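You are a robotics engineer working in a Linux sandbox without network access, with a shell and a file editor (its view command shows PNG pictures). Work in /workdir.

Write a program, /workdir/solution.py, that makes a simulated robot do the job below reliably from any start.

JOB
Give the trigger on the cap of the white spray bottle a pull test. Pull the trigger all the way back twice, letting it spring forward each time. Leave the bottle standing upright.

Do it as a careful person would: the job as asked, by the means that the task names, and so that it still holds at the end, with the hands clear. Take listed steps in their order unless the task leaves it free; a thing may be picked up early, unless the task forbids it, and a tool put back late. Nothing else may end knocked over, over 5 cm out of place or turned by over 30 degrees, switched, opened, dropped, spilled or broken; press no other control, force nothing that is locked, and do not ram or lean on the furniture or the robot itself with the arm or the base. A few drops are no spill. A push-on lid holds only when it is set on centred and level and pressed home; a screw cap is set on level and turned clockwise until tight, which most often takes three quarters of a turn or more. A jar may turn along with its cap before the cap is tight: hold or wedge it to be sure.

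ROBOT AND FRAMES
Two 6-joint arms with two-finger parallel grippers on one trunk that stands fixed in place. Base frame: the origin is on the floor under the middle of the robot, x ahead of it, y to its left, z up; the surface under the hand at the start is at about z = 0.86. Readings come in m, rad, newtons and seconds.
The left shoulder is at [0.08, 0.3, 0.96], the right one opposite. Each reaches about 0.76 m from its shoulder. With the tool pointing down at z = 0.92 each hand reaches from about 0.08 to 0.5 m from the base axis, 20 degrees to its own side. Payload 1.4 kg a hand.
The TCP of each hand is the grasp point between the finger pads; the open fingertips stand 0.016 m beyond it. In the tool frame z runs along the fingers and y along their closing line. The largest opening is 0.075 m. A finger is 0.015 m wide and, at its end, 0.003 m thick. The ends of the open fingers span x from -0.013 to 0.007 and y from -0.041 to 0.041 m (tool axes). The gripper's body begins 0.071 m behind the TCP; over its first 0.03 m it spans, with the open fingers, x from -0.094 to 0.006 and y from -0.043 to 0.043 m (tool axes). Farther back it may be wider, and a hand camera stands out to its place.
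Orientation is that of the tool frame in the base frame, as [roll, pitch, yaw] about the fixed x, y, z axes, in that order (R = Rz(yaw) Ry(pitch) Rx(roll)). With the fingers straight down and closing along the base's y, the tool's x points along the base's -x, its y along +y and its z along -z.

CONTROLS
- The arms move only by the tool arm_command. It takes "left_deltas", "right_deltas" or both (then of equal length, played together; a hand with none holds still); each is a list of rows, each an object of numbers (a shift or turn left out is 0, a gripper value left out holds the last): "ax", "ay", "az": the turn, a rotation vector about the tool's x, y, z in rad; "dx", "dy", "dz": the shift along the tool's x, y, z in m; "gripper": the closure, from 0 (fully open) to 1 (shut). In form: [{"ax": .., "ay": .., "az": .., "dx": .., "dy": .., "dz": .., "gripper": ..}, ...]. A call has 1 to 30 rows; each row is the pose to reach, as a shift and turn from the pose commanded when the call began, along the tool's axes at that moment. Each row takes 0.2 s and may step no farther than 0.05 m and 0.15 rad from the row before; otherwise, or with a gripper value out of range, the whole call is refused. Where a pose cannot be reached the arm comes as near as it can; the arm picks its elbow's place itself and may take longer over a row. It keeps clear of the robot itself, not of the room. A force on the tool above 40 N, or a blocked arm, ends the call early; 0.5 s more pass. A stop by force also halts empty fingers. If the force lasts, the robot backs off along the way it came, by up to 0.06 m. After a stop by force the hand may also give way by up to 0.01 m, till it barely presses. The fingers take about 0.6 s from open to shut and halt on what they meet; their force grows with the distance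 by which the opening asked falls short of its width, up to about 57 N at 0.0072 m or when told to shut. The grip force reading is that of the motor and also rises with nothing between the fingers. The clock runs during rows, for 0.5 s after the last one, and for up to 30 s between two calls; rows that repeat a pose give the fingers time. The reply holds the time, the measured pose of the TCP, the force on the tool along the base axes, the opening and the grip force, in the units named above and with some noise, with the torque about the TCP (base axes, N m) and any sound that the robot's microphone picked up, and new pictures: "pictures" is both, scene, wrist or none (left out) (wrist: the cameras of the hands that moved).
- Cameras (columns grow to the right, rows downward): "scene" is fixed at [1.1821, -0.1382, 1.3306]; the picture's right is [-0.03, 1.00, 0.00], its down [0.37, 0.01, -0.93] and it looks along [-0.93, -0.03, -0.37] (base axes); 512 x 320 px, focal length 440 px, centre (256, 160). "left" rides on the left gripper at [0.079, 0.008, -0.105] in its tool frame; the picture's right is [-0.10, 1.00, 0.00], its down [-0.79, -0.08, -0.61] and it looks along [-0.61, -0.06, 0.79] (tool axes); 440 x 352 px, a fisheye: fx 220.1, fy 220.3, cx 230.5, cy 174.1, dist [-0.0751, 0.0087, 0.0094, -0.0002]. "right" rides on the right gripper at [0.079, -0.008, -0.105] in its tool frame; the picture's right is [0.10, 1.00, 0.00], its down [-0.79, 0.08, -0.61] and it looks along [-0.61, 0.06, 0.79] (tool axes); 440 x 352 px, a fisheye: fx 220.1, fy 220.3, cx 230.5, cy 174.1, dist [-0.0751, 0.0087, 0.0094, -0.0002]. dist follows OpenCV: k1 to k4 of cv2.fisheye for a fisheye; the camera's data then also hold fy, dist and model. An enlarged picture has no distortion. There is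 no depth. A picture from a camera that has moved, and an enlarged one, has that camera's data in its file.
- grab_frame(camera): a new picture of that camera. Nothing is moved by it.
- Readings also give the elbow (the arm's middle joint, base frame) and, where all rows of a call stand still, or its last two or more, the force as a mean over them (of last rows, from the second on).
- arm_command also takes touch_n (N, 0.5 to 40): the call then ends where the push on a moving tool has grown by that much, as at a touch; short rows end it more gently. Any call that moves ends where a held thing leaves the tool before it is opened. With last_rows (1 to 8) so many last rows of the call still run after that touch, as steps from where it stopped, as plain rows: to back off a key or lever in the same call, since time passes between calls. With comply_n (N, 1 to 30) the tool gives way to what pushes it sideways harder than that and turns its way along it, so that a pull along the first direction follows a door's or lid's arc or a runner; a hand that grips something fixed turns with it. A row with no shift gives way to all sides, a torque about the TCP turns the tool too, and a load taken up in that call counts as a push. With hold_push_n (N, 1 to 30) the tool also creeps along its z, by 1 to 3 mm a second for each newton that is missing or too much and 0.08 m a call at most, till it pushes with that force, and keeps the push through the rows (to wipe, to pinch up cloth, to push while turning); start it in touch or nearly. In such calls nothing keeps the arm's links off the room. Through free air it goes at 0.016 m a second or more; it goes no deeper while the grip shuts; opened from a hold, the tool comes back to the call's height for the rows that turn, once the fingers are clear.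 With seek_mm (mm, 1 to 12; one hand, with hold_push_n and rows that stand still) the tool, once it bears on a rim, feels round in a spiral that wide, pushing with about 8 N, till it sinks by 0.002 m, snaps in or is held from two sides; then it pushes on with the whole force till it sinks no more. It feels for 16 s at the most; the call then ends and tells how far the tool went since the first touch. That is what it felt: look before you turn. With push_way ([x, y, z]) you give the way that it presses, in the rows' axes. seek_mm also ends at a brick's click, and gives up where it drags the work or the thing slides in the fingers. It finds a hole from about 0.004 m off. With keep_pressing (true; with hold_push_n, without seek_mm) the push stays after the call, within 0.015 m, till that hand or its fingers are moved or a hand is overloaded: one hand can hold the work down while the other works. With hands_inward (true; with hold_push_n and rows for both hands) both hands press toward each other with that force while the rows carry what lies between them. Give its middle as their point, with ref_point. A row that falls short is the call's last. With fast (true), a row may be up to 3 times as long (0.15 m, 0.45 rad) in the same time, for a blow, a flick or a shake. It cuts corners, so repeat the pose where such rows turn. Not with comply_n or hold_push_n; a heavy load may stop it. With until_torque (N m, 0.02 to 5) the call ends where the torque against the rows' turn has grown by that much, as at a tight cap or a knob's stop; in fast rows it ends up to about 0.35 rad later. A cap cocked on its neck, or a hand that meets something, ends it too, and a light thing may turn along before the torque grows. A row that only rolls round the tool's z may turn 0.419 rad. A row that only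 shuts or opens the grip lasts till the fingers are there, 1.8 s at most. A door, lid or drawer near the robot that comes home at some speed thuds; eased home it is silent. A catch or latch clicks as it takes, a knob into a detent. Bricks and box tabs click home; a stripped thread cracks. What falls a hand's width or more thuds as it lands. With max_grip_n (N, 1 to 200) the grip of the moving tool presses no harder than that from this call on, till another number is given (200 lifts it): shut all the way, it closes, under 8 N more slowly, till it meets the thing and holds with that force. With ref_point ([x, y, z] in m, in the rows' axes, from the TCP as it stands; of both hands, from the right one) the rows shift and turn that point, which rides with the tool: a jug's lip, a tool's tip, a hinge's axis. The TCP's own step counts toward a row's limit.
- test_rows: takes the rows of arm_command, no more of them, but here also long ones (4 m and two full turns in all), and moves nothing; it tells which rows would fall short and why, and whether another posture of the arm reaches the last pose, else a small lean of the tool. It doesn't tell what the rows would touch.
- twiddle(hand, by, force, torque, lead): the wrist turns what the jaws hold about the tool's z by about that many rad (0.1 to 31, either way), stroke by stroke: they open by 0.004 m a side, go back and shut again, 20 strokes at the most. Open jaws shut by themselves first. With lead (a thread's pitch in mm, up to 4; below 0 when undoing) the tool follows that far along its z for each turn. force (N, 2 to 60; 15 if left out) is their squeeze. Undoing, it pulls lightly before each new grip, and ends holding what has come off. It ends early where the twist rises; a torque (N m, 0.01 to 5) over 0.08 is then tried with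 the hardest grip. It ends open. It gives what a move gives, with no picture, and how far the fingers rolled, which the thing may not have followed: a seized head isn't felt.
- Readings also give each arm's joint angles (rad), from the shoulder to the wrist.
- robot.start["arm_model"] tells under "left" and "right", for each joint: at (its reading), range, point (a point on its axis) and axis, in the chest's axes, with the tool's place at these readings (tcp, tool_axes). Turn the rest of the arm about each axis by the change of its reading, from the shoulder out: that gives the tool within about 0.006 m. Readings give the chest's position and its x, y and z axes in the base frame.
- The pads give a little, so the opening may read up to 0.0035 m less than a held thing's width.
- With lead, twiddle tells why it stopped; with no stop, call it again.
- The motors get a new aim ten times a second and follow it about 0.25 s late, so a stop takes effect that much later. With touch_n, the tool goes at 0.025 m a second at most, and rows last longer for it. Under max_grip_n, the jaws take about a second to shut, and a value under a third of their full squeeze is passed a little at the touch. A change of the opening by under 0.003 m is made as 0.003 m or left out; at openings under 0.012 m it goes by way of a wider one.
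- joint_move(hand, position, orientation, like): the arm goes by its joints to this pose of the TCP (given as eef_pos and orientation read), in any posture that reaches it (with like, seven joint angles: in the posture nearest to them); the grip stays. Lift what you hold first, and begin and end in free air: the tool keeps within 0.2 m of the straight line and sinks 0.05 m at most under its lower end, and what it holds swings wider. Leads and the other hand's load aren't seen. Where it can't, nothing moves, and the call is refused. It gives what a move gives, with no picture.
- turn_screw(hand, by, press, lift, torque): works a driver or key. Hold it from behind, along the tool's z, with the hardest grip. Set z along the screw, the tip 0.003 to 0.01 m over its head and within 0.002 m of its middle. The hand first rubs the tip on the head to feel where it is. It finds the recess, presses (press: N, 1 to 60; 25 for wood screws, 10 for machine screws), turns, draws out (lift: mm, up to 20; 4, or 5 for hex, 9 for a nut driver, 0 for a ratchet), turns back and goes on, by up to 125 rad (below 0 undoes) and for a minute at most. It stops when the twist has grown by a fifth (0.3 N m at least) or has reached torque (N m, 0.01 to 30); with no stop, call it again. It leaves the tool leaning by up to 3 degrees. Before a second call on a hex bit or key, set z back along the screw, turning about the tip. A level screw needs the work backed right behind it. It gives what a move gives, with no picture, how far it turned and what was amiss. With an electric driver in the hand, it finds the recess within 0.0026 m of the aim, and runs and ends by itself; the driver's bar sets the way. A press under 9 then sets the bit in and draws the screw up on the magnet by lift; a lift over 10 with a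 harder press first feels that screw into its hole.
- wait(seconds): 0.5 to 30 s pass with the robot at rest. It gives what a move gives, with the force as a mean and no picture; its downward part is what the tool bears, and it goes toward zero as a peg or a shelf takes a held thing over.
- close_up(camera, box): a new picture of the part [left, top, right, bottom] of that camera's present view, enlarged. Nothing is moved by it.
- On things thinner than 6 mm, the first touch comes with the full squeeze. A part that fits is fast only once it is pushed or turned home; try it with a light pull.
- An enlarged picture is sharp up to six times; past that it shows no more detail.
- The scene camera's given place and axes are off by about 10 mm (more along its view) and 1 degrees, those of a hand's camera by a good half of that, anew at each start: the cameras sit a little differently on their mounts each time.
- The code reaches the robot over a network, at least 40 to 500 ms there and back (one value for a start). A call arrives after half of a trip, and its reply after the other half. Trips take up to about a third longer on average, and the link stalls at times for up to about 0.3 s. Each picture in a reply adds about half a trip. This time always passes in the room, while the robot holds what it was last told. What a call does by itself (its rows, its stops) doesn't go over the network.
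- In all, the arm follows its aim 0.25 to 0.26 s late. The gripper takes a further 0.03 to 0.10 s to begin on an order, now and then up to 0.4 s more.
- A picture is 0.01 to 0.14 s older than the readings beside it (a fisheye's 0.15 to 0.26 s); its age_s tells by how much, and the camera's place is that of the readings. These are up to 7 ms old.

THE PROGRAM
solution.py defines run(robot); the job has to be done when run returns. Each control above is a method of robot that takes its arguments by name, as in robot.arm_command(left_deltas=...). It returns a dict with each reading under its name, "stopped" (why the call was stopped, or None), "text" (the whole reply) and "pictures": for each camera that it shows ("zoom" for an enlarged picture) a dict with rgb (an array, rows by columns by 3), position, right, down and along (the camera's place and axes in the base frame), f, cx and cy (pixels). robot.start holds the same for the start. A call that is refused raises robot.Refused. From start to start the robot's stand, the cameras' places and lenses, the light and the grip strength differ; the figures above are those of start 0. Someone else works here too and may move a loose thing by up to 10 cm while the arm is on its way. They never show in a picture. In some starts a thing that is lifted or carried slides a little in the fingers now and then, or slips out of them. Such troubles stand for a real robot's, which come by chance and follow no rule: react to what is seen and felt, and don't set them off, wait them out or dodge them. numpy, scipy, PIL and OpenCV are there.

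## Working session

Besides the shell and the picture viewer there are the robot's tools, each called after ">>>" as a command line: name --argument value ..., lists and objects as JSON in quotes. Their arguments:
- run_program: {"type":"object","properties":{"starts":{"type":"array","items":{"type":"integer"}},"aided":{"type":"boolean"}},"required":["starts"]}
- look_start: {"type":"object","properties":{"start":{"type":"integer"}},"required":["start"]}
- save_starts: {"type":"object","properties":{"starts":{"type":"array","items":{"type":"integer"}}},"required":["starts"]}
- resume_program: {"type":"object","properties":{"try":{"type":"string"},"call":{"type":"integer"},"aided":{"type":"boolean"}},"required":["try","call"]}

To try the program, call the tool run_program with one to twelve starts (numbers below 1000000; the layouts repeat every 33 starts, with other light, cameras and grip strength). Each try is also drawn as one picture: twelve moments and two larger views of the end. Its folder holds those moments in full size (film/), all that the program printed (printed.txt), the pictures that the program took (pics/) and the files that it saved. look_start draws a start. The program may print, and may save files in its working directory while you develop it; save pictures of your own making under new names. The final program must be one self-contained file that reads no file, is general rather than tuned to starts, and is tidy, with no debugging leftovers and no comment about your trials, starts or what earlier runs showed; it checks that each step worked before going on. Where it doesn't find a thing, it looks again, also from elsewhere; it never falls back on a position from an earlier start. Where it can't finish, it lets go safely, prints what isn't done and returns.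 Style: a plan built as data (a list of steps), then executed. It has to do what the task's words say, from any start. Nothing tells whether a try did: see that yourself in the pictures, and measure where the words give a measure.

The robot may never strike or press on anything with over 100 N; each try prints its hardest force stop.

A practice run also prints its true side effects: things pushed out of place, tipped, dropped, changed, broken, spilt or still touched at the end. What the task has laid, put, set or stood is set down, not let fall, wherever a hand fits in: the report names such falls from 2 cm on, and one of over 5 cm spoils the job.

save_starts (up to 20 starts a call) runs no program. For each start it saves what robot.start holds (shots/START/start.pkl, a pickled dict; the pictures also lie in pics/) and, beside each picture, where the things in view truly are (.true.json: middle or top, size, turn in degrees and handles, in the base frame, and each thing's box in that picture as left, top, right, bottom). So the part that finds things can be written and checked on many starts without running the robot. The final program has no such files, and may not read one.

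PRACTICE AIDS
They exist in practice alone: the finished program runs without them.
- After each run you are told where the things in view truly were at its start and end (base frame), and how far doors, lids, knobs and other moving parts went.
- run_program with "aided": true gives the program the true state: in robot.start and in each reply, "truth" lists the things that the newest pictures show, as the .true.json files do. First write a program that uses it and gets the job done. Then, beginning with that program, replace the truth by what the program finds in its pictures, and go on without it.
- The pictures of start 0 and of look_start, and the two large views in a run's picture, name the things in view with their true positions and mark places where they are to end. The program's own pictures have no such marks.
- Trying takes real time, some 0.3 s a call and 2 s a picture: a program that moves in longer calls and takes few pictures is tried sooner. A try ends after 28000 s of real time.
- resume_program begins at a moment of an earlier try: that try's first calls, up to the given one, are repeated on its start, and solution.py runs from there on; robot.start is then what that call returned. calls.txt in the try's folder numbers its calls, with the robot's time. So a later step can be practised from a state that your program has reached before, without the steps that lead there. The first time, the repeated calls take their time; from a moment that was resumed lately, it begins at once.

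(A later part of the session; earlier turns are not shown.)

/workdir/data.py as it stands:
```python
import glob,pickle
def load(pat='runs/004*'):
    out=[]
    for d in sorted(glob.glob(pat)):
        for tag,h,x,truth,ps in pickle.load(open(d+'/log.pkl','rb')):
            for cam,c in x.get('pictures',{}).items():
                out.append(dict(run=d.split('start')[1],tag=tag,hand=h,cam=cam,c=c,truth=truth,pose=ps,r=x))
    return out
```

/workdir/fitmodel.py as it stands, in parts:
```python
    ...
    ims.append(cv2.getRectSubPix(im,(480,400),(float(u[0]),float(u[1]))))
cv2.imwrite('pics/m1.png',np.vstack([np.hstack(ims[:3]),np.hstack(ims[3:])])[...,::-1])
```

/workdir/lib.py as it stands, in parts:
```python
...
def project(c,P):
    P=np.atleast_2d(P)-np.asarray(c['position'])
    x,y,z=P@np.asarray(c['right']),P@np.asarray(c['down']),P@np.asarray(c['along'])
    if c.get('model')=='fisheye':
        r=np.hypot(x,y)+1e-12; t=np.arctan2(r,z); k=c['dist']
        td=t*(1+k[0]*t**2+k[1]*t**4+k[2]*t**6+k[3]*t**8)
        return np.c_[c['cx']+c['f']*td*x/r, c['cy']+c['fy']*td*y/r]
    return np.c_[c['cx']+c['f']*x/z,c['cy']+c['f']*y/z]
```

```bash
cd /workdir; cat > main.py <<'E'
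"""Pull test of a spray bottle's trigger.

One hand, held level, puts one finger behind the bottle's neck and the other in
front of the trigger, and squeezes as a person would. The bottle stays on the
bench. The hand's camera guides the approach and measures the trigger's angle.
"""
from dataclasses import dataclass

import cv2
import numpy as np
from scipy.optimize import least_squares
from scipy.spatial.transform import Rotation

MM = 0.001

# The spray head in mm: origin on the neck's axis at the collar's lower rim,
# y toward the nozzle, z up. Profiles are (y, z).
COLLAR_RADIUS, COLLAR_HEIGHT = 16.4, 18.4
STEM_RADIUS, STEM_TOP = 10.9, 30.4
NECK_RADIUS = 14.0
NOZZLE = (7.4, [(43.8, 44.5), (57.8, 44.5), (57.8, 59.1), (43.8, 59.1)])
SHROUD = (12.1, [(43.8, 40.8), (43.8, 64), (-25, 62), (-14, 30.4), (14, 31.4)])
TRIGGER_ROOT = (5.3, [(31.6, 37.6), (40.1, 40.4), (47.4, 12.3), (39.9, 15.9), (40.4, 12.9)])
TRIGGER_BLADE = (5.3, [(38.8, -7.8), (44.4, -7.0), (47.4, 12.3), (39.9, 15.9)])
TRIGGER_PIVOT = np.array([0, 35, 40]) * MM
TEAL = 0.10

# The gripper.
OPENING = 0.075
FINGERTIPS = np.array([[6, -39.3, 16], [6, 39.3, 16]]) * MM
LEVEL = np.array([[0, 0, 1], [0, 1, 0], [-1, 0, 0]], float)

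# Where the TCP goes in the head's frame: between collar and trigger, under the shroud's tail.
GRIP_POINT = np.array([0, 16, -10]) * MM


class Setback(Exception):
    """A step did not have its effect."""


# ---------------------------------------------------------------- geometry

def turn(vector):
    return Rotation.from_rotvec(vector).as_matrix()


def project(camera, points):
    """Pixels of base-frame points."""
    offsets = np.atleast_2d(points) - camera["position"]
    x, y, z = (offsets @ camera[axis] for axis in ("right", "down", "along"))
    if camera.get("model") == "fisheye":
        radius = np.hypot(x, y) + 1e-12
        angle = np.arctan2(radius, z)
        scale = angle * np.polyval([*camera["dist"][::-1], 1], angle ** 2) / radius
    else:
        scale = 1 / np.maximum(z, 1e-3)
    return np.c_[camera["cx"] + camera["f"] * scale * x,
                 camera["cy"] + camera.get("fy", camera["f"]) * scale * y]


def sight_line(camera, pixel):
    """Unit vector in the base frame toward a pixel."""
    x = (pixel[0] - camera["cx"]) / camera["f"]
    y = (pixel[1] - camera["cy"]) / camera.get("fy", camera["f"])
    if camera.get("model") == "fisheye":
        x, y = cv2.fisheye.undistortPoints(np.array([[[x, y]]], float), np.eye(3),
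                                           np.asarray(camera["dist"], float))[0, 0]
    line = camera["along"] + x * camera["right"] + y * camera["down"]
    return line / np.linalg.norm(line)


def drum(radius, bottom, top):
    angles = np.linspace(0, 2 * np.pi, 24, endpoint=False)
    return np.array([[radius * np.cos(a), radius * np.sin(a), z]
                     for z in (bottom, top) for a in angles]) * MM


def slab(half_width, profile):
    return np.array([[x, y, z] for x in (-half_width, half_width) for y, z in profile]) * MM


# Convex parts as (name, teal, corners), from back to front as seen from below.
PARTS = [
    ("nozzle", True, slab(*NOZZLE)),
    ("shroud", False, slab(*SHROUD)),
    ("trigger", True, slab(*TRIGGER_ROOT)),
    ("trigger", True, slab(*TRIGGER_BLADE)),
    ("stem", True, drum(STEM_RADIUS, COLLAR_HEIGHT - 2, STEM_TOP)),
    ("collar", True, drum(COLLAR_RADIUS, 0, COLLAR_HEIGHT)),
    ("neck", False, drum(NECK_RADIUS, -28, 0)),
]


@dataclass
class Head:
    """The spray head as seen: x, y, z, lean about x and y, yaw, and the trigger's angle."""
    state: np.ndarray
    match: float = 0.0

    @property
    def position(self):
        return self.state[:3]

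    @property
    def axes(self):
        return turn([*self.state[3:5], 0]) @ turn([0, 0, self.state[5]])

    @property
    def lean(self):
        return np.degrees(np.linalg.norm(self.state[3:5]))

    @property
    def trigger(self):
        return np.degrees(self.state[6])

    def parts(self):
        axes, swing = self.axes, turn([-self.state[6], 0, 0])
        for name, teal, corners in PARTS:
            if name == "trigger":
                corners = (corners - TRIGGER_PIVOT) @ swing.T + TRIGGER_PIVOT
            yield name, teal, corners @ axes.T + self.position

    def middle(self):
        return self.position + self.axes @ (np.array([0, 20, 20]) * MM)


# ------------------------------------------------------------------ vision

def tealness(rgb):
    """How teal each pixel is, after taking out the picture's colour cast."""
    smooth = cv2.GaussianBlur(rgb.astype(np.float32), (0, 0), 0.8)
    grey = np.median(smooth[smooth.mean(2) >= 0.5 * smooth.mean()], axis=0) + 1e-3
    red, green, blue = np.moveaxis(smooth * (grey.mean() / grey), 2, 0)
    cyan = np.minimum(green, blue)
    return (cyan - red) / (cyan + red + 10)


def outline(field):
    """Sub-pixel points where a field changes its sign."""
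    points = []
    for values, order in ((field, 1), (field.T, -1)):
        here, beside = values[:, :-1], values[:, 1:]
        row, column = np.nonzero(here * beside < 0)
        share = here[row, column] / (here[row, column] - beside[row, column])
        points.append(np.c_[column + share, row][:, ::order])
    return np.vstack(points) + 0.5


def edge_distance(camera, head, pixels, without=None):
    """Signed distance in mm from pixels to the outline of the head's teal parts."""
    distance = np.full(len(pixels), 1e4)
    for name, teal, corners in head.parts():
        if name == without:
            continue
        points = project(camera, corners)
        hull = points[cv2.convexHull(points.astype(np.float32), returnPoints=False)[:, 0]]
        normals = (np.roll(hull, -1, axis=0) - hull)[:, ::-1] * [1, -1]
        normals /= np.linalg.norm(normals, axis=1)[:, None] + 1e-9
        outside = (pixels @ normals.T - (hull * normals).sum(1)).max(1)
        distance = np.minimum(distance, outside) if teal else np.maximum(distance, -outside)
    return distance * np.linalg.norm(head.position - camera["position"]) / camera["f"] / MM


def overlap(camera, teal, head):
    """Share of agreement between the head's teal parts and the picture; a finger may hide the nozzle."""
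    points = np.vstack([project(camera, corners) for _, is_teal, corners in head.parts() if is_teal])
    margin = 0.1 * np.ptp(points, axis=0).max()
    low, high = points.min(0) - margin, points.max(0) + margin
    pixels = np.stack(np.meshgrid(*np.linspace(low, high, 48).T), -1).reshape(-1, 2)
    inside = np.all((pixels >= 0) & (pixels < teal.shape[::-1]), axis=1)
    column, row = np.clip(pixels, 0, np.array(teal.shape[::-1]) - 1).astype(int).T
    distance = edge_distance(camera, head, pixels)
    seen = inside & (teal[row, column] > TEAL) & (distance < 6)
    due = edge_distance(camera, head, pixels, without="nozzle") < 0
    return np.sum(seen & (distance < 0)) / max(np.sum(seen | due), 1)


def fit_head(camera, teal, guess, trigger_free=False):
    """Lay the head's outline on the teal edges of a picture, beginning at a guess."""
    edges = outline(teal - TEAL)
    state = guess.state.copy()
    spread = np.radians([4, 4, 30 if trigger_free else 0.05])
    for reach, softness in ((15, 4), (8, 1), (3, 0.3)):
        near = edges[edge_distance(camera, Head(state), edges) < reach]
        if len(near) < 30:
            return Head(state)
        near = near[np.linspace(0, len(near) - 1, min(len(near), 300)).astype(int)]

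        def misfit(trial):
            miss = edge_distance(camera, Head(trial), near) / softness
            robust = np.sign(miss) * np.sqrt(np.log1p(miss ** 2))
            return np.r_[0.5 * robust, trial[[3, 4, 6]] / spread]

        state = least_squares(misfit, state, x_scale=[MM] * 3 + [0.02] * 4,
                              ftol=1e-4, max_nfev=20).x
    return Head(state, overlap(camera, teal, Head(state)))


def search_head(camera, teal):
    """Try each teal blob as the collar, in all headings; return the best fit."""
    _, _, stats, centres = cv2.connectedComponentsWithStats((teal > 1.5 * TEAL).astype(np.uint8))
    candidates = []
    for area, centre in zip(stats[1:, cv2.CC_STAT_AREA], centres[1:]):
        distance = camera["f"] * 27 * MM / np.sqrt(area)
        if not 0.09 < distance < 0.8:
            continue
        place = camera["position"] + distance * sight_line(camera, centre) - [0, 0, 10 * MM]
        for yaw in np.radians(np.arange(0, 360, 20)):
            head = Head(np.r_[place, 0, 0, yaw, 0])
            candidates.append(Head(head.state, overlap(camera, teal, head)))
    candidates.sort(key=lambda head: -head.match)
    fits = [fit_head(camera, teal, head) for head in candidates[:5]]
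    return max(fits, key=lambda head: head.match, default=None)


def find_fingertip(camera, dark, expected):
    """Apex of the dark wedge that rises into a window round the expected pixel."""
    half = int(0.16 * camera["f"])
    left, top = np.maximum(expected.astype(int) - half, 0)
    window = dark[top:top + 5 * half // 2, left:left + 2 * half]
    field = window - np.mean(np.percentile(window, [40, 92]))
    _, labels, stats, _ = cv2.connectedComponentsWithStats((field > 0).astype(np.uint8))
    rooted = set(labels[-1]) - {0}
    if not rooted:
        return None
    finger = max(rooted, key=lambda label: stats[label, cv2.CC_STAT_AREA])
    points = outline(np.where((labels != finger) & (field > 0), -1, field)) + [left, top]
    apex = points[:, 1].min()
    return np.array([points[points[:, 1] < apex + 1.5, 0].mean(), apex])


def mount_offset(camera, position, axes):
    """How far the hand's camera sits from its given place (tool axes), by the open fingertips."""
    grey = cv2.GaussianBlur(camera["rgb"].astype(np.float32).mean(2), (0, 0), 0.7)
    dark = np.where(tealness(camera["rgb"]) > TEAL, -np.median(grey), -grey)
    tips = FINGERTIPS @ axes.T + position
    found = [find_fingertip(camera, dark, pixel) for pixel in project(camera, tips)]
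    if any(pixel is None for pixel in found):
        return None
    fit = least_squares(lambda offset: (project(camera, tips - axes @ offset) - found).ravel(),
                        np.zeros(3), x_scale=MM)
    plausible = np.abs(fit.fun).max() < 2 and np.linalg.norm(fit.x) < 0.03
    return fit.x if plausible else None


# -------------------------------------------------------------------- hand

class Hand:
    """One arm with its gripper and camera."""

    def __init__(self, robot, name):
        self.robot, self.name, self.reading = robot, name, robot.start
        self.side = 1 if name == "left" else -1
        self.offsets = []
        self.calibrate(robot.start["pictures"].get(name))

    @property
    def position(self):
        return np.array(self.reading[f"{self.name}_eef_pos"], float)

    @property
    def axes(self):
        return Rotation.from_euler("xyz", self.reading[f"{self.name}_orientation"]).as_matrix()

    @property
    def width(self):
        return self.reading[f"{self.name}_grip_width"]

    @property
    def grip_force(self):
        return self.reading[f"{self.name}_gripper_force"]

    def rows_to(self, position, axes, step=0.03):
        shift = self.axes.T @ (position - self.position)
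        rotation = Rotation.from_matrix(self.axes.T @ axes).as_rotvec()
        count = int(np.ceil(max(np.linalg.norm(shift) / step, np.linalg.norm(rotation) / 0.12, 1)))
        return [dict(zip(("dx", "dy", "dz", "ax", "ay", "az"),
                         map(float, np.r_[shift, rotation] * share)))
                for share in np.arange(1, count + 1) / count]

    def command(self, rows, **options):
        self.reading = self.robot.arm_command(**{f"{self.name}_deltas": rows}, **options)

    def move(self, position, axes, step=0.03):
        rows = self.rows_to(position, axes, step)
        self.command(rows + rows[-1:])
        if self.reading["stopped"]:
            raise Setback(f"the {self.name} arm was stopped: {self.reading['stopped']}")

    def calibrate(self, picture):
        if picture is not None and self.width > OPENING - MM:
            offset = mount_offset(picture, self.position, self.axes)
            if offset is not None:
                self.offsets.append(offset)

    def corrected(self, picture):
        offset = np.median(self.offsets, axis=0) if self.offsets else np.zeros(3)
        return {**picture, "position": picture["position"] + self.axes @ offset}

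    def look(self, guess=None, trigger_free=False):
        """The spray head as this hand's camera sees it now, or None."""
        picture = self.robot.grab_frame(camera=self.name)["pictures"][self.name]
        self.calibrate(picture)
        view = self.corrected(picture)
        teal = tealness(view["rgb"])
        head = fit_head(view, teal, guess, trigger_free) if guess else None
        if head is None or head.match < 0.7:
            head = search_head(view, teal)
        if head is None or head.match < 0.45:
            return None
        centre = project(view, head.middle())[0]
        half = 0.065 * view["f"] / np.linalg.norm(head.middle() - view["position"])
        size = view["rgb"].shape[1::-1]
        box = [int(v) for v in np.clip([centre - half, centre + half], 0, size).ravel()]
        zoom = self.corrected(self.robot.close_up(camera=self.name, box=box)["pictures"]["zoom"])
        head = fit_head(zoom, tealness(zoom["rgb"]), head, trigger_free)
        return head if head.match > 0.75 else None


def grip_pose(head, stand_off=0.0):
    """TCP pose that straddles neck and trigger from the robot's side, drawn back by stand_off."""
    facing = head.axes if head.axes[0, 0] > 0 else head.axes @ turn([0, 0, np.pi])
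    axes = facing @ LEVEL
    return head.position + head.axes @ GRIP_POINT - stand_off * axes[:, 2], axes
E
cat > offtest.py <<'E'
import main as M, numpy as np, time, pickle
from data import load
from lib import pose
D=load()
for d in D:
    if d['tag'] in('look0','look1','near2') and d['cam']==d['hand']:
        t0=time.time(); c=d['c']; h=M.search_head(c,M.tealness(c['rgb'])); off=M.mount_offset(c,*d['pose'])
        tr=np.array(d['truth']['centre'])+[0,-0.003,0.073]
        print(d['run'],d['tag'],d['hand'][0],None if h is None else (round(h.match,2),((h.position-tr)*1000).round().tolist(),np.degrees(h.state[3:6]).round().tolist()),None if off is None else (off*1000).round(1),round(time.time()-t0,1),sep=' ',end='\n')
E
python offtest.py | sed 's/np.float64//; s/\.0\b//g'
```

```text
0 look0 l ((0.74), [126, -77, 83], [-0, 2, 239]) [5.1 0.9 0.5] 1.9
0 look1 l ((0.84), [8, -7, 16], [-3, -4, 358]) [5.2 1.  0.3] 1.8
0 near2 l ((0.94), [4, -2, 13], [-3, -2, -1]) None 1.6
1 look0 r ((0.88), [57, 31, -9], [-4, -2, 14]) [-9.6 11.6 14.7] 1.8
1 look1 r ((0.9), [19, -5, -2], [-4, 0, 288]) [ 5.2  4.4 -7. ] 1.7
1 near2 r ((0.94), [15, -7, 3], [-5, 0, 277]) None 1.7
14 look0 l ((0.66), [140, -93, 78], [1, 5, 205]) [ 0.6 -7.1  2. ] 2.2
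14 look1 l ((0.84), [-5, 8, 8], [1, -1, 5]) [ 1.  -7.   2.1] 1.9
14 near2 l ((0.94), [-12, 3, 13], [1, -2, 250]) [ 1.3 -6.6  2. ] 1.5
17 look0 l ((0.79), [208, -118, 79], [4, 1, 244]) [-6.   0.8  6.1] 1.9
17 look1 l ((0.9), [17, -3, 1], [1, -3, 252]) [-5.7  0.9  5.3] 1.5
17 near2 l ((0.93), [-1, 1, -1], [-1, -1, 266]) [-6.   0.8  6. ] 1.1
18 look0 r ((0.87), [23, 24, 20], [-3, -4, 6]) [-2.4  1.1 -1.1] 1.7
18 look1 r ((0.92), [-2, 4, 15], [1, -1, -1]) [-3.   1.2 -0.9] 1.4
18 near2 r ((0.92), [-3, 1, 14], [1, -3, -1]) [-2.9  0.9 -1.1] 1.4
2 look0 r ((0.87), [87, 23, 13], [2, -2, 303]) [ 3.7 -1.8  0.5] 1.3
2 look1 r ((0.89), [11, -9, 5], [1, 0, 259]) [ 3.7 -1.7 -0. ] 1.6
2 near2 r ((0.92), [2, 1, 2], [5, -1, -2]) None 1
23 look0 r ((0.85), [88, 51, -19], [0, 3, 314]) [ 4.2  1.1 -9.3] 1.3
23 look1 r ((0.89), [34, 1, -13], [-2, 5, 290]) [ 4.8  1.3 -9.2] 1.5
23 near2 r ((0.94), [27, -3, -8], [-2, 2, 2]) [ 4.7  1.1 -9.8] 1.3
24 look0 l ((0.74), [240, -79, 57], [2, 2, 250]) [ 6.7  0.2 -6.3] 1.6
24 look1 l ((0.89), [37, 2, -3], [0, -2, 245]) [ 6.6  0.8 -6.8] 1.5
24 near2 l ((0.94), [13, -1, -4], [-2, 2, 248]) [ 6.4  0.5 -6.9] 0.9
32 look0 r ((0.85), [97, 80, -37], [-2, 2, 310]) [-1.1 -4.7 -0.8] 1.5
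32 look1 r ((0.83), [54, 14, -21], [-2, 2, 289]) [-1.  -4.5 -0.5] 1
32 near2 r ((0.9), [27, 3, -12], [-5, 1, 279]) [-0.8 -4.7 -0.3] 1.2
4 look0 l ((0.74), [130, -56, 34], [0, 5, 241]) [ 3.3  3.9 -0. ] 1.6
4 look1 l ((0.85), [20, 1, -13], [-0, -3, 360]) [3.5 3.5 0.2] 1.4
4 near2 l ((0.93), [13, 1, -5], [1, 0, 2]) [ 3.6  3.6 -0.3] 1.1
6 look0 l ((0.74), [113, -70, 72], [1, 2, 238]) [2.  4.3 0.8] 1.5
6 look1 l ((0.9), [-1, -3, 8], [0, 1, 228]) [ 2.3  4.  -0. ] 1.6
6 near2 l ((0.94), [-3, -2, 10], [-2, -1, 249]) [2.6 4.1 0.3] 1.2
8 look0 r ((0.88), [18, 26, 31], [-3, -3, 11]) [ 0.3 -3.7 12.4] 1.3
8 look1 r ((0.9), [-15, 1, 22], [0, -1, -0]) [-0.3 -2.5 14.4] 1.2
8 near2 r ((0.93), [-21, 3, 24], [-1, -2, -0]) [-0.5 -2.3 14.8] 1.4
```

```bash
cd /workdir; python - <<'E'
import main as M, numpy as np, cv2
from data import load
ims=[]
for d in load():
    if d['tag']=='near2' and d['run'] in('1','14','6'):
        c=d['c']; h=M.search_head(c,M.tealness(c['rgb'])); print(h, h.axes.round(2))
        Y,X=np.mgrid[:352*2,:880]; g=(np.c_[X.ravel(),Y.ravel()]+.5)/2
        e=M.edge_distance(c,h,g).reshape(X.shape); im=cv2.resize(c['rgb'],None,fx=2,fy=2); im[np.abs(e)<0.25]=(255,0,0); ims.append(im[150:500,280:680])
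cv2.imwrite('pics/m1.png',np.hstack(ims)[...,::-1])
E
```

```text
Head(state=array([ 5.55203637e-01, -5.65273316e-02,  1.07099965e+00, -7.93457672e-02,
        2.82567484e-03,  4.83906597e+00,  0.00000000e+00]), match=np.float64(0.9368770764119602)) [[ 0.13  0.99  0.  ]
 [-0.99  0.13  0.08]
 [ 0.08 -0.01  1.  ]]
Head(state=array([ 0.52773038, -0.04723712,  1.08081468,  0.02103947, -0.04009784,
        4.36611631,  0.        ]), match=np.float64(0.9391304347826087)) [[-0.34  0.94 -0.04]
 [-0.94 -0.34 -0.02]
 [-0.03  0.03  1.  ]]
Head(state=array([ 0.58712998, -0.1018782 ,  1.0779531 , -0.0414108 , -0.02156611,
        4.3528025 ,  0.        ]), match=np.float64(0.9380530973451328)) [[-0.35  0.94 -0.02]
 [-0.94 -0.35  0.04]
 [ 0.03  0.03  1.  ]]
```

View /workdir/pics/m1.png

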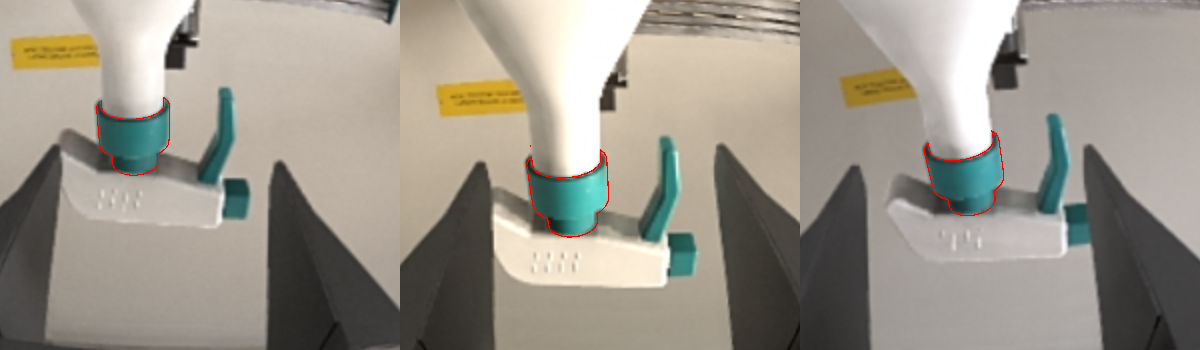

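```bash
cd /workdir; python - <<'E'
s=open('main.py').read()
a=s.index('def overlap('); b=s.index('def fit_head(')
s=s[:a]+'''def overlap(camera, teal, head, margin=6):
    """Agreement (0 to 1) of the head's teal parts with the teal seen within margin mm of them."""
    size = np.array(teal.shape[::-1])
    window = project(camera, HEAD_SWEEP + head.position)
    pixels = np.stack(np.meshgrid(*np.linspace(window.min(0), window.max(0), 64).T), -1).reshape(-1, 2)
    column, row = np.clip(pixels, 0, size - 1).astype(int).T
    in_view = np.all((pixels >= 0) & (pixels < size), axis=1)
    distance = edge_distance(camera, head, pixels)
    seen = in_view & (teal[row, column] > TEAL) & (distance < margin)
    # A finger may hide the nozzle, so it is not missed.
    due = edge_distance(camera, head, pixels, without="nozzle") < 0
    return np.sum(seen & (distance < 0)) / max(np.sum(seen | due), 1)


'''+s[b:]
s=s.replace('''    ("neck", False, drum(NECK_RADIUS, -28, 0)),
]
''','''    ("neck", False, drum(NECK_RADIUS, -28, 0)),
]
HEAD_SWEEP = drum(58, 0, 58)
''')
a=s.index('        for yaw in np.radians(np.arange(0, 360, 20)):'); b=s.index('def find_fingertip')
s=s[:a]+'''        candidates += [Head(np.r_[place, 0, 0, yaw, 0]) for yaw in np.radians(np.arange(0, 360, 20))]

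    def merit(head):
        return overlap(camera, teal, head, margin=45)

    fits = [fit_head(camera, teal, head) for head in sorted(candidates, key=merit)[-6:]]
    return max(fits, key=merit, default=None)


'''+s[b:]
open('main.py','w').write(s)
E
python offtest.py | sed 's/np.float64//; s/\.0\b//g' | awk '{$NF=$NF; print}' | cut -c1-70
```

```text
0 look0 l ((0.58), [-126, 156, -6], [-4, -4, 240]) [5.1 0.9 0.5] 2.8
0 look1 l ((0.85), [8, -7, 16], [-3, -4, 358]) [5.2 1. 0.3] 2.5
0 near2 l ((0.93), [4, -2, 13], [-3, -2, -1]) None 1.9
1 look0 r ((0.87), [57, 31, -9], [-4, -2, 14]) [-9.6 11.6 14.7] 1.9
1 look1 r ((0.86), [25, -4, -0], [-4, -1, 0]) [ 5.2 4.4 -7. ] 1.8
1 near2 r ((0.92), [16, -7, 4], [-4, 0, -1]) None 1.9
14 look0 l ((0.64), [-110, 148, -18], [-0, 1, 234]) [ 0.6 -7.1 2. ] 2.
14 look1 l ((0.82), [-5, 8, 8], [1, -1, 365]) [ 1. -7. 2.1] 2.1
14 near2 l ((0.94), [-10, 3, 14], [2, -3, 1]) [ 1.3 -6.6 2. ] 1.9
17 look0 l ((0.77), [4, 6, -6], [-2, -6, -0]) [-6. 0.8 6.1] 2
17 look1 l ((0.84), [-1, 4, -5], [2, 2, 355]) [-5.7 0.9 5.3] 3.3
17 near2 l ((0.91), [-2, 2, -2], [-2, -1, 362]) [-6. 0.8 6. ] 3
18 look0 r ((0.84), [23, 24, 20], [-3, -4, 6]) [-2.4 1.1 -1.1] 3.1
18 look1 r ((0.9), [-2, 4, 15], [1, -1, 359]) [-3. 1.2 -0.9] 1.9
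18 near2 r ((0.93), [-3, 1, 14], [1, -3, -1]) [-2.9 0.9 -1.1] 2.1
2 look0 r ((0.82), [45, 5, 8], [1, 1, 7]) [ 3.7 -1.8 0.5] 1.7
2 look1 r ((0.89), [13, -8, 5], [3, 3, 15]) [ 3.7 -1.7 -0. ] 1.9
2 near2 r ((0.92), [2, 1, 2], [5, -1, 358]) None 1.8
23 look0 r ((0.83), [80, 45, -19], [1, -1, 61]) [ 4.2 1.1 -9.3] 1.7
23 look1 r ((0.87), [41, 2, -11], [-3, 2, 7]) [ 4.8 1.3 -9.2] 1.8
23 near2 r ((0.93), [27, -3, -8], [-2, 2, 2]) [ 4.7 1.1 -9.8] 1.6
24 look0 l ((0.76), [10, 7, -18], [-0, 6, 364]) [ 6.7 0.2 -6.3] 2
24 look1 l ((0.85), [28, 4, -6], [-0, 3, 6]) [ 6.6 0.8 -6.8] 1.7
24 near2 l ((0.93), [16, -1, -3], [-1, 0, -1]) [ 6.4 0.5 -6.9] 1.9
32 look0 r ((0.82), [84, 71, -36], [1, 1, 57]) [-1.1 -4.7 -0.8] 3
32 look1 r ((0.82), [43, 11, -24], [-5, 5, 19]) [-1. -4.5 -0.5] 1.9
32 near2 r ((0.89), [26, 3, -14], [-4, 4, 364]) [-0.8 -4.7 -0.3] 2.2
4 look0 l ((0.59), [-107, 150, -30], [-4, -3, 239]) [ 3.3 3.9 -0. ] 3
4 look1 l ((0.85), [20, 1, -13], [-0, -3, 360]) [3.5 3.5 0.2] 1.9
4 near2 l ((0.93), [13, 1, -5], [1, 0, 2]) [ 3.6 3.6 -0.3] 1.5
6 look0 l ((0.58), [-123, 150, -11], [-0, 0, 241]) [2. 4.3 0.8] 2.2
6 look1 l ((0.86), [1, -4, 8], [-1, 0, 0]) [ 2.3 4. -0. ] 2.3
6 near2 l ((0.94), [-0, -2, 12], [-2, -2, -1]) [2.6 4.1 0.3] 1.9
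8 look0 r ((0.88), [18, 26, 31], [-3, -3, 11]) [ 0.3 -3.7 12.4] 2.6
8 look1 r ((0.89), [-15, 1, 22], [0, -1, -0]) [-0.3 -2.5 14.4] 2.4
8 near2 r ((0.93), [-21, 3, 24], [-1, -2, 360]) [-0.5 -2.3 14.8] 2.3
```

```bash
cd /workdir; cat > exp1.py <<'E'

import pickle
class Spy:
    def __init__(s,r): s.r=r; s.log=[('start',{},r.start)]; s.start=r.start; s.Refused=r.Refused
    def __getattr__(s,n):
        def f(**k):
            x=getattr(s.r,n)(**k); s.log.append((n,k,x)); return x
        return f
def run(robot):
    robot=Spy(robot); hand=Hand(robot,'right'); seen=[]
    def look(tag,guess=None,**k):
        head=hand.look(guess,**k)
        if head is None: print(tag,'NONE'); return guess
        seen.append((tag,len(robot.log)-1,head.state,np.median(hand.offsets,0),hand.position,hand.axes))
        p,R=grip_pose(head)
        print(tag,'t',hand.reading['time'],'m %.2f'%head.match,'tcp in head',(head.axes.T@(hand.position-head.position)*1000).round(1),'rot',np.degrees(Rotation.from_matrix(R.T@hand.axes).as_rotvec()).round(1),'head',(head.position*1000).round(1),np.degrees(head.state[3:]).round(1),'w',hand.width,'F',hand.grip_force,[t['now'] for t in robot.log[-1][2].get('truth',[]) if 'trigger' in t['name']])
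        return head
    try:
        hand.move(hand.position+[-0.02,0,0.08],hand.axes)
        hand.move(np.array([0.36,-0.22,1.06]),turn([0,0.3,0])@LEVEL)
        hand.move(np.array([0.35,-0.10,1.06]),LEVEL)
        head=look('far')
        print(robot.test_rows(right_deltas=hand.rows_to(*grip_pose(head),step=1)[-1:]))
        print(robot.test_rows(right_deltas=hand.rows_to(np.array([0.8,0.1,1.06]),LEVEL,step=1)[-1:]))
        for so in (0.10,0.06,0.04,0.04,0.02,0.0,0.0):
            hand.move(*grip_pose(head,so),step=0.03 if so>0.05 else 0.008); head=look('so%.2f'%so,head)
        side=np.sign(head.axes[:,1]@hand.axes[:,1])
        hand.command([{'dy':-side*0.0055*k/3,'gripper':(1-0.066/0.075)*k/3} for k in(1,2,3)],max_grip_n=45); head=look('66',head,trigger_free=True)
        for w in (0.062,0.058,0.054,0.050,0.046,0.040):
            row={'dy':-side*0.002*(w>0.049),'gripper':1-w/0.075}
            hand.command([row,row]); head=look('w%.3f'%w,head,trigger_free=True)
        robot.close_up(camera='scene',box=[150,80,380,260])
        hand.command([{'dy':side*0.0115*k/6,'gripper':(1-0.05/0.075)*(1-k/6)} for k in range(1,7)]); head=look('open',head,trigger_free=True)
        hand.move(hand.position-0.08*hand.axes[:,2],hand.axes,step=0.015); head=look('back',head,trigger_free=True)
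    finally:
        pickle.dump((robot.log,seen),open('log.pkl','wb'))
E
cat main.py exp1.py > solution.py
```

```text
(no output)
```

>>> run_program --starts '[28]' --aided true

```text
start 28: the program ran to its end; ended at 63 s after 56 calls; force stops 0; side effects: spray bottle trigger was pressed out of turn; picture: runs/005_start28/film.png
truly, at the start (base frame, m): spray bottle trigger middle [0.59, -0.011, 1.085], turned to -0.0 degrees (shut 0.0, open 20.0); spray bottle middle [0.59, -0.047, 0.995], turned -90.0 degrees; new carriage bolt middle [0.74, 0.473, 0.868], turned -90.0 degrees; new carriage bolt middle [0.74, 0.507, 0.868], turned -90.0 degrees; start button middle [0.787, -0.195, 0.926], slid to -0.0 (shut 0.0, open 0.003); top supply drawer middle [0.602, 0.601, 0.713], slid to 0.0 (shut 0.0, open 0.36); new carriage bolt middle [0.74, 0.541, 0.868], turned -90.0 degrees; new carriage bolt middle [0.74, 0.575, 0.868], turned -90.0 degrees
truly, at the end (base frame, m): spray bottle trigger middle [0.589, -0.013, 1.085], turned to -0.0 degrees (shut 0.0, open 20.0); spray bottle middle [0.59, -0.05, 0.995], turned -88.0 degrees; start button middle [0.787, -0.195, 0.926], slid to -0.0 (shut 0.0, open 0.003); stop button middle [0.787, -0.255, 0.935], slid to 0.0 (shut 0.0, open 0.005); second hold-down clamp middle [0.882, -0.055, 0.948], turned to 0.0 degrees (shut 0.0, open 90.0); new carriage bolt middle [0.74, 0.473, 0.868], turned -90.0 degrees; router power switch middle [0.85, -0.195, 0.932], turned to 0.0 degrees (shut 0.0, open 90.0); new carriage bolt middle [0.74, 0.507, 0.868], turned -90.0 degrees; top supply drawer middle [0.602, 0.601, 0.713], slid to 0.0 (shut 0.0, open 0.36); program dial middle [0.85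, -0.249, 0.932], turned to 0.0 degrees (shut 0.0, open 90.0); new carriage bolt middle [0.74, 0.541, 0.868], turned -90.0 degrees; new carriage bolt middle [0.74, 0.575, 0.868], turned -90.0 degrees
truly, parts that move: spray bottle trigger turns from 0 (shut) to 20 (open) degrees: -0 at the start, -0 to 20 on the way, -0 at the end; start button slides from 0 (shut) to 3 (open) mm: -0 at the start, -0 to -0 on the way, -0 at the end; top supply drawer slides from 0 (shut) to 360 (open) mm: 0 at the start, 0 to 0 on the way, 0 at the end; stop button slides from 0 (shut) to 5 (open) mm: 0 at the start, 0 to 0 on the way, 0 at the end; second hold-down clamp turns from 0 (shut) to 90 (open) degrees: 0 at the start, 0 to 0 on the way, 0 at the end; router power switch turns from 0 (shut) to 90 (open) degrees: 0 at the start, 0 to 0 on the way, 0 at the end; program dial turns from 0 (shut) to 90 (open) degrees: 0 at the start, 0 to 0 on the way, 0 at the end; first hold-down clamp turns from 0 (shut) to 90 (open) degrees: 0 at the start, 0 to 0 on the way, 0 at the end
 [[0.59, -0.004, 1.08]], 'moves': 'turns', 'axis': [-1.0, 0.0, 0.0], 'pivot': [0.59, -0.015, 1.108], 'now': -0.0, 'shut_open': [0.0, 20.0]}, {'name': 'spray bottle', 'centre': [0.59, -0.047, 0.995], 'size': [0.111, 0.058, 0.27], 'yaw': -90.0, 'tilt': 0, 'foot_top_z': [0.86, 1.13]}, {'name': 'new carriage bolt', 'centre': [0.74, 0.473, 0.868], 'size': [0.022, 0.021, 0.113], 'yaw': -90.0, 'tilt': 87, 'foot_top_z': [0.854, 0.882]}, {'name': 'new carriage bolt', 'centre': [0.74, 0.507, 0.868], 'size': [0.022, 0.021, 0.113], 'yaw': -90.0, 'tilt': 87, 'foot_top_z': [0.854, 0.882]}, {'name': 'top supply drawer', 'centre': [0.602, 0.601, 0.713], 'handles': [[0.374, 0.601, 0.745]], 'moves': 'slides', 'axis': [-1.0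, 0.0, 0.0], 'now': 0.0, 'shut_open': [0.0, 0.36]}, {'name': 'new carriage bolt', 'centre': [0.74, 0.541, 0.868], 'size': [0.022, 0.021, 0.113], 'yaw': -90.0, 'tilt': 87, 'foot_top_z': [0.854, 0.882]}, {'name': 'new carriage bolt', 'centre': [0.74, 0.575, 0.868], 'size': [0.022, 0.021, 0.113], 'yaw': -90.0, 'tilt': 87, 'foot_top_z': [0.854, 0.882]}], 'pictures': {}}
so0.10 t 11.4 m 0.96 tcp in head [-97.9  15.2  -8.6] rot [1.  0.2 0.2] head [ 580.1  -51.8 1086. ] [ 2.000e-01 -1.900e+00  3.592e+02 -0.000e+00] w 0.0751 F 0.1 [-0.0]
so0.06 t 13.4 m 0.95 tcp in head [-59.8  14.3  -8.5] rot [-0.3  0.1  0.3] head [ 580.1  -50.2 1085.4] [ 2.000e-01 -2.100e+00  3.589e+02  0.000e+00] w 0.0751 F 0.1 [-0.0]
so0.04 t 15.5 m 0.94 tcp in head [-40.   15.   -8.2] rot [-1.2  0.8  0.1] head [ 579.9  -49.6 1084.9] [ 1.000e-01 -2.900e+00  3.579e+02 -0.000e+00] w 0.0751 F 0.0 [-0.0]
so0.04 t 17.2 m 0.94 tcp in head [-37.7  13.8 -13.5] rot [ 0.5  0.2 -0.3] head [ 578.4  -47.3 1085.1] [ 1.000e-01 -2.500e+00  3.585e+02 -0.000e+00] w 0.0751 F 0.0 [-0.0]
so0.02 t 19.4 m 0.93 tcp in head [-23.1  18.8  -6.3] rot [ 0.5 -0.4  0.3] head [ 579.9  -49.3 1084.8] [ -0.   -2.6 358.7  -0. ] w 0.0751 F 0.1 [-0.0]
so0.00 t 21.5 m 0.78 tcp in head [ -5.1  16.4 -10.8] rot [-0.2 -0.2 -0.1] head [ 584.2  -48.8 1085.4] [-1.000e-01 -2.500e+00  3.587e+02 -0.000e+00] w 0.0751 F 0.0 [-0.0]
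so0.00 t 23.2 m 0.77 tcp in head [ -4.   16.5 -10.9] rot [ 1.1 -2.8 -0. ] head [ 588.8  -49.1 1085.7] [-2.0e-01 -0.0e+00  3.6e+02 -0.0e+00] w 0.0751 F 0.0 [-0.0]
66 NONE
w0.062 NONE
w0.058 NONE
w0.054 NONE
w0.050 NONE
w0.046 NONE
w0.040 NONE
open NONE
back t 62.4 m 0.98 tcp in head [-67.4  26.2 -19.6] rot [ 2.3  1.  -1.2] head [ 578.5  -51.  1086.3] [-0.000e+00 -2.600e+00  3.615e+02 -3.000e-01] w 0.0751 F 0.1 [-0.0]
```

```bash
cd /workdir; cut -c1-330 runs/005_start28/printed.txt | head -3; python - <<'E'
import pickle,numpy as np,cv2
log,seen=pickle.load(open('runs/005_start28/log.pkl','rb'))
ims=[]
for i,(n,k,x) in enumerate(log):
    tr=[t for t in x.get('truth',[]) if 'spray' in t['name']]
    if i>=24 and n=='arm_command': print(i,x['time'],x['right_eef_pos'],x['right_grip_width'],x['right_gripper_force'],x['right_wrist_force'],x['stopped'],[l for l in x['text'].split('\n') if not l.startswith(('left','right','chest','time'))])
    if i>=24 and n=='grab_frame': print('   ',[(t.get('now'),t['centre'],t.get('tilt'),t.get('yaw')) for t in tr])
    if i>=24 and n=='close_up':
        im=cv2.resize(x['pictures']['zoom']['rgb'],(400,400)); cv2.putText(im,str(i),(5,20),0,0.7,(255,0,0)); ims.append(im)
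print(len(ims)); ims=(ims+[ims[0]*0]*12)[:12]
cv2.imwrite('pics/m1.png',np.vstack([np.hstack(ims[i:i+4]) for i in(0,4,8)])[...,::-1])
print([ (x.keys(),x['text']) for n,k,x in log if n=='test_rows'])
E
```

```text
far t 6.2 m 0.94 tcp in head [-233.   -53.5  -18.7] rot [-1.5  1.2 -0.4] head [ 584.6  -52.1 1087.7] [  0.7  -1.4 358.7   0. ] w 0.0751 F 0.1 [-0.0]
{'stopped': None, 'text': 'every row is in reach', 'every row is in reach': '', 'truth': [{'name': 'spray bottle trigger', 'centre': [0.59, -0.011, 1.085], 'handles': [[0.59, -0.004, 1.08]], 'moves': 'turns', 'axis': [-1.0, 0.0, 0.0], 'pivot': [0.59, -0.015, 1.108], 'now': -0.0, 'shut_open': [0.0, 20.0]}, {'name': 'spray bottle'
{'stopped': None, 'text': 'right hand would fall short: row 1 (row 1: the arm is stretched; short by 0.11 m and 0.0 rad; no clear posture reaches the last pose from here)', 'right hand would fall short': 'row 1 (row 1: the arm is stretched; short by 0.11 m and 0.0 rad; no clear posture reaches the last pose from here)', 'truth':
    [(-0.0, [0.594, -0.011, 1.086], None, None), (None, [0.593, -0.048, 0.995], 1, -90.0)]
26 23.2 [0.5848, -0.0326, 1.0748] 0.0751 0.0 [-4.4, -2.7, 0.1] None []
    [(-0.0, [0.599, -0.011, 1.086], None, None), (None, [0.595, -0.048, 0.996], 2, -90.0)]
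29 25.3 [0.5871, -0.0361, 1.0727] 0.0659 0.0 [-1.9, -0.9, 0.3] None []
    [(-0.0, [0.598, -0.011, 1.086], None, None), (None, [0.595, -0.048, 0.996], 2, -89.0)]
32 27.7 [0.5873, -0.0361, 1.0729] 0.0626 4.1 [-0.8, 1.6, 1.1] None []
    [(-0.0, [0.597, -0.013, 1.086], None, None), (None, [0.595, -0.049, 0.996], 2, -89.0)]
35 30.0 [0.5879, -0.0374, 1.0724] 0.0574 9.3 [-0.3, 0.1, 0.4] stopped in row 2 (right hand): the held thing left the tool; the commanded pose is now the measured one ['heard: click', 'stopped in row 2 (right hand): the held thing left the tool; the commanded pose is now the measured one']
    [(10.0, [0.598, -0.016, 1.086], None, None), (None, [0.595, -0.048, 0.996], 2, -89.0)]
38 36.1 [0.5879, -0.0384, 1.0721] 0.0558 9.9 [0.3, 0.6, 0.3] stopped in row 2 (right hand): the held thing left the tool; the commanded pose is now the measured one ['stopped in row 2 (right hand): the held thing left the tool; the commanded pose is now the measured one']
    [(13.1, [0.598, -0.017, 1.086], None, None), (None, [0.595, -0.048, 0.996], 2, -89.0)]
41 41.8 [0.5879, -0.0394, 1.0721] 0.052 15.7 [2.2, 2.4, 0.3] None []
    [(20.0, [0.598, -0.019, 1.086], None, None), (None, [0.595, -0.048, 0.996], 2, -89.0)]
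44 47.8 [0.5877, -0.0393, 1.072] 0.0518 48.5 [1.9, 1.9, 0.5] None []
    [(20.0, [0.598, -0.019, 1.086], None, None), (None, [0.595, -0.048, 0.996], 2, -89.0)]
47 53.1 [0.5877, -0.0394, 1.072] 0.0518 48.4 [2.5, 0.9, 1.4] None []
    [(20.0, [0.598, -0.019, 1.086], None, None), (None, [0.595, -0.048, 0.996], 2, -89.0)]
51 59.6 [0.5868, -0.0312, 1.0713] 0.0751 0.1 [-5.2, -4.3, -1.3] None []
    [(-0.0, [0.597, -0.013, 1.086], None, None), (None, [0.595, -0.05, 0.996], 2, -88.0)]
54 62.4 [0.5114, -0.0265, 1.0637] 0.0751 0.1 [3.3, 2.6, 0.5] None []
    [(-0.0, [0.589, -0.013, 1.085], None, None), (None, [0.59, -0.05, 0.995], 0, -88.0)]
12
[(dict_keys(['stopped', 'text', 'every row is in reach', 'truth', 'pictures']), 'every row is in reach'), (dict_keys(['stopped', 'text', 'right hand would fall short', 'truth', 'pictures']), 'right hand would fall short: row 1 (row 1: the arm is stretched; short by 0.11 m and 0.0 rad; no clear posture reaches the last pose from here)')]
```

View /workdir/pics/m1.png

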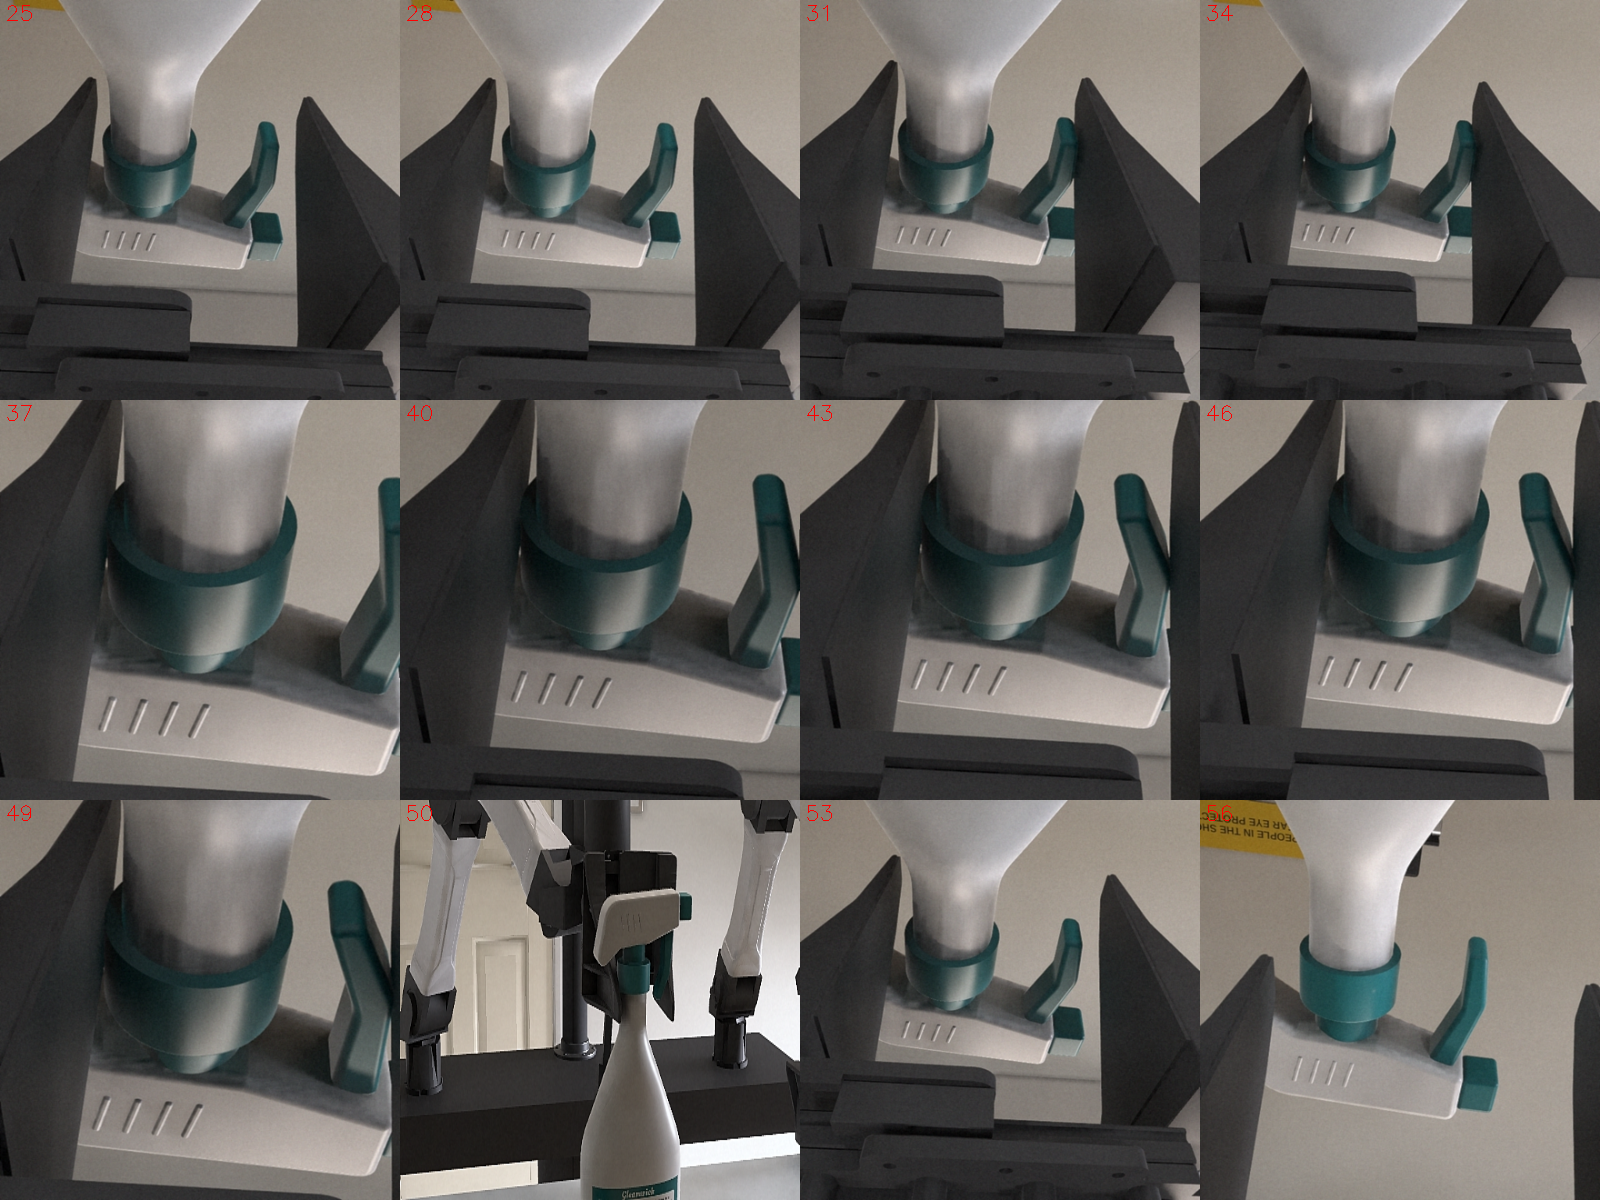

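```bash
cd /workdir; cat > spy.py <<'E'

import pickle
class Spy:
    def __init__(s,r): s.r=r; s.log=[('start',{},r.start)]; s.start=r.start; s.Refused=r.Refused
    def __getattr__(s,n):
        def f(**k):
            x=getattr(s.r,n)(**k); s.log.append((n,k,x)); return x
        return f
E
cat > exp2.py <<'E'
def run(robot):
    robot=Spy(robot); hand=Hand(robot,'right')
    def truth():
        T=robot.grab_frame(camera='right')['truth']
        g=[t for t in T if 'trigger' in t['name']][0]; b=[t for t in T if t['name']=='spray bottle'][0]
        return g['now'],np.array(g['pivot'])*1000,b['yaw']
    def heard(): return ''.join('!' for l in hand.reading['text'].split('\n') if 'heard' in l)
    try:
        hand.move(hand.position+[-0.02,0,0.08],hand.axes)
        hand.move(np.array([0.36,-0.22,1.06]),turn([0,0.3,0])@LEVEL)
        hand.move(np.array([0.35,-0.10,1.06]),LEVEL)
        head=hand.look()
        for pitch,x,y,z in CONFIGS:
            def at(so): return head.position+head.axes@(np.array([x-so,y,z])*MM)
            def rel(): return (head.axes.T@(hand.position-head.position)*1000).round(1)
            hand.move(at(90),head.axes@turn([0,np.radians(pitch),0])@LEVEL)
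            hand.move(at(55),hand.axes,step=0.015)
            head=hand.look(head); a0,p0,y0=truth(); path=[]
            for so in(40,28,18,9,0):
                hand.move(at(so),hand.axes,step=0.006); path.append((rel()-[x-so,y,z]).round(1).tolist())
            a1,p1,y1=truth(); out='P%d %s in %s moved %s'%(pitch,(x,y,z),rel(),(p1-p0).round())
            for k in range(PULLS):
                hand.command([{'gripper':1.0}]*3,max_grip_n=30); w,F,h=hand.width,hand.grip_force,heard(); a2,p2,y2=truth()
                out+=' | %.0fdeg w%.1f F%.0f%s d%s yaw%d'%(a2,w*1000,F,h,(p2-p0).round(),y2-y0)
                hand.command([{'gripper':0.0}]*2); h=heard(); a3,p3,y3=truth()
                out+=' rel %.0f%s d%s'%(a3,h,(p3-p0).round())
            print(out.replace('. ',' ').replace('.]',']').replace('  ',' '))
            pickle.dump(path,open('path%d_%d_%d.pkl'%(pitch,x,z),'wb'))
            hand.move(at(70),hand.axes,step=0.012)
    finally:
        pickle.dump(robot.log,open('log.pkl','wb'))
E
(cat main.py spy.py; echo 'CONFIGS=[(0,-4,14.5,-15)];PULLS=2'; cat exp2.py) > solution.py
```

```text
(no output)
```

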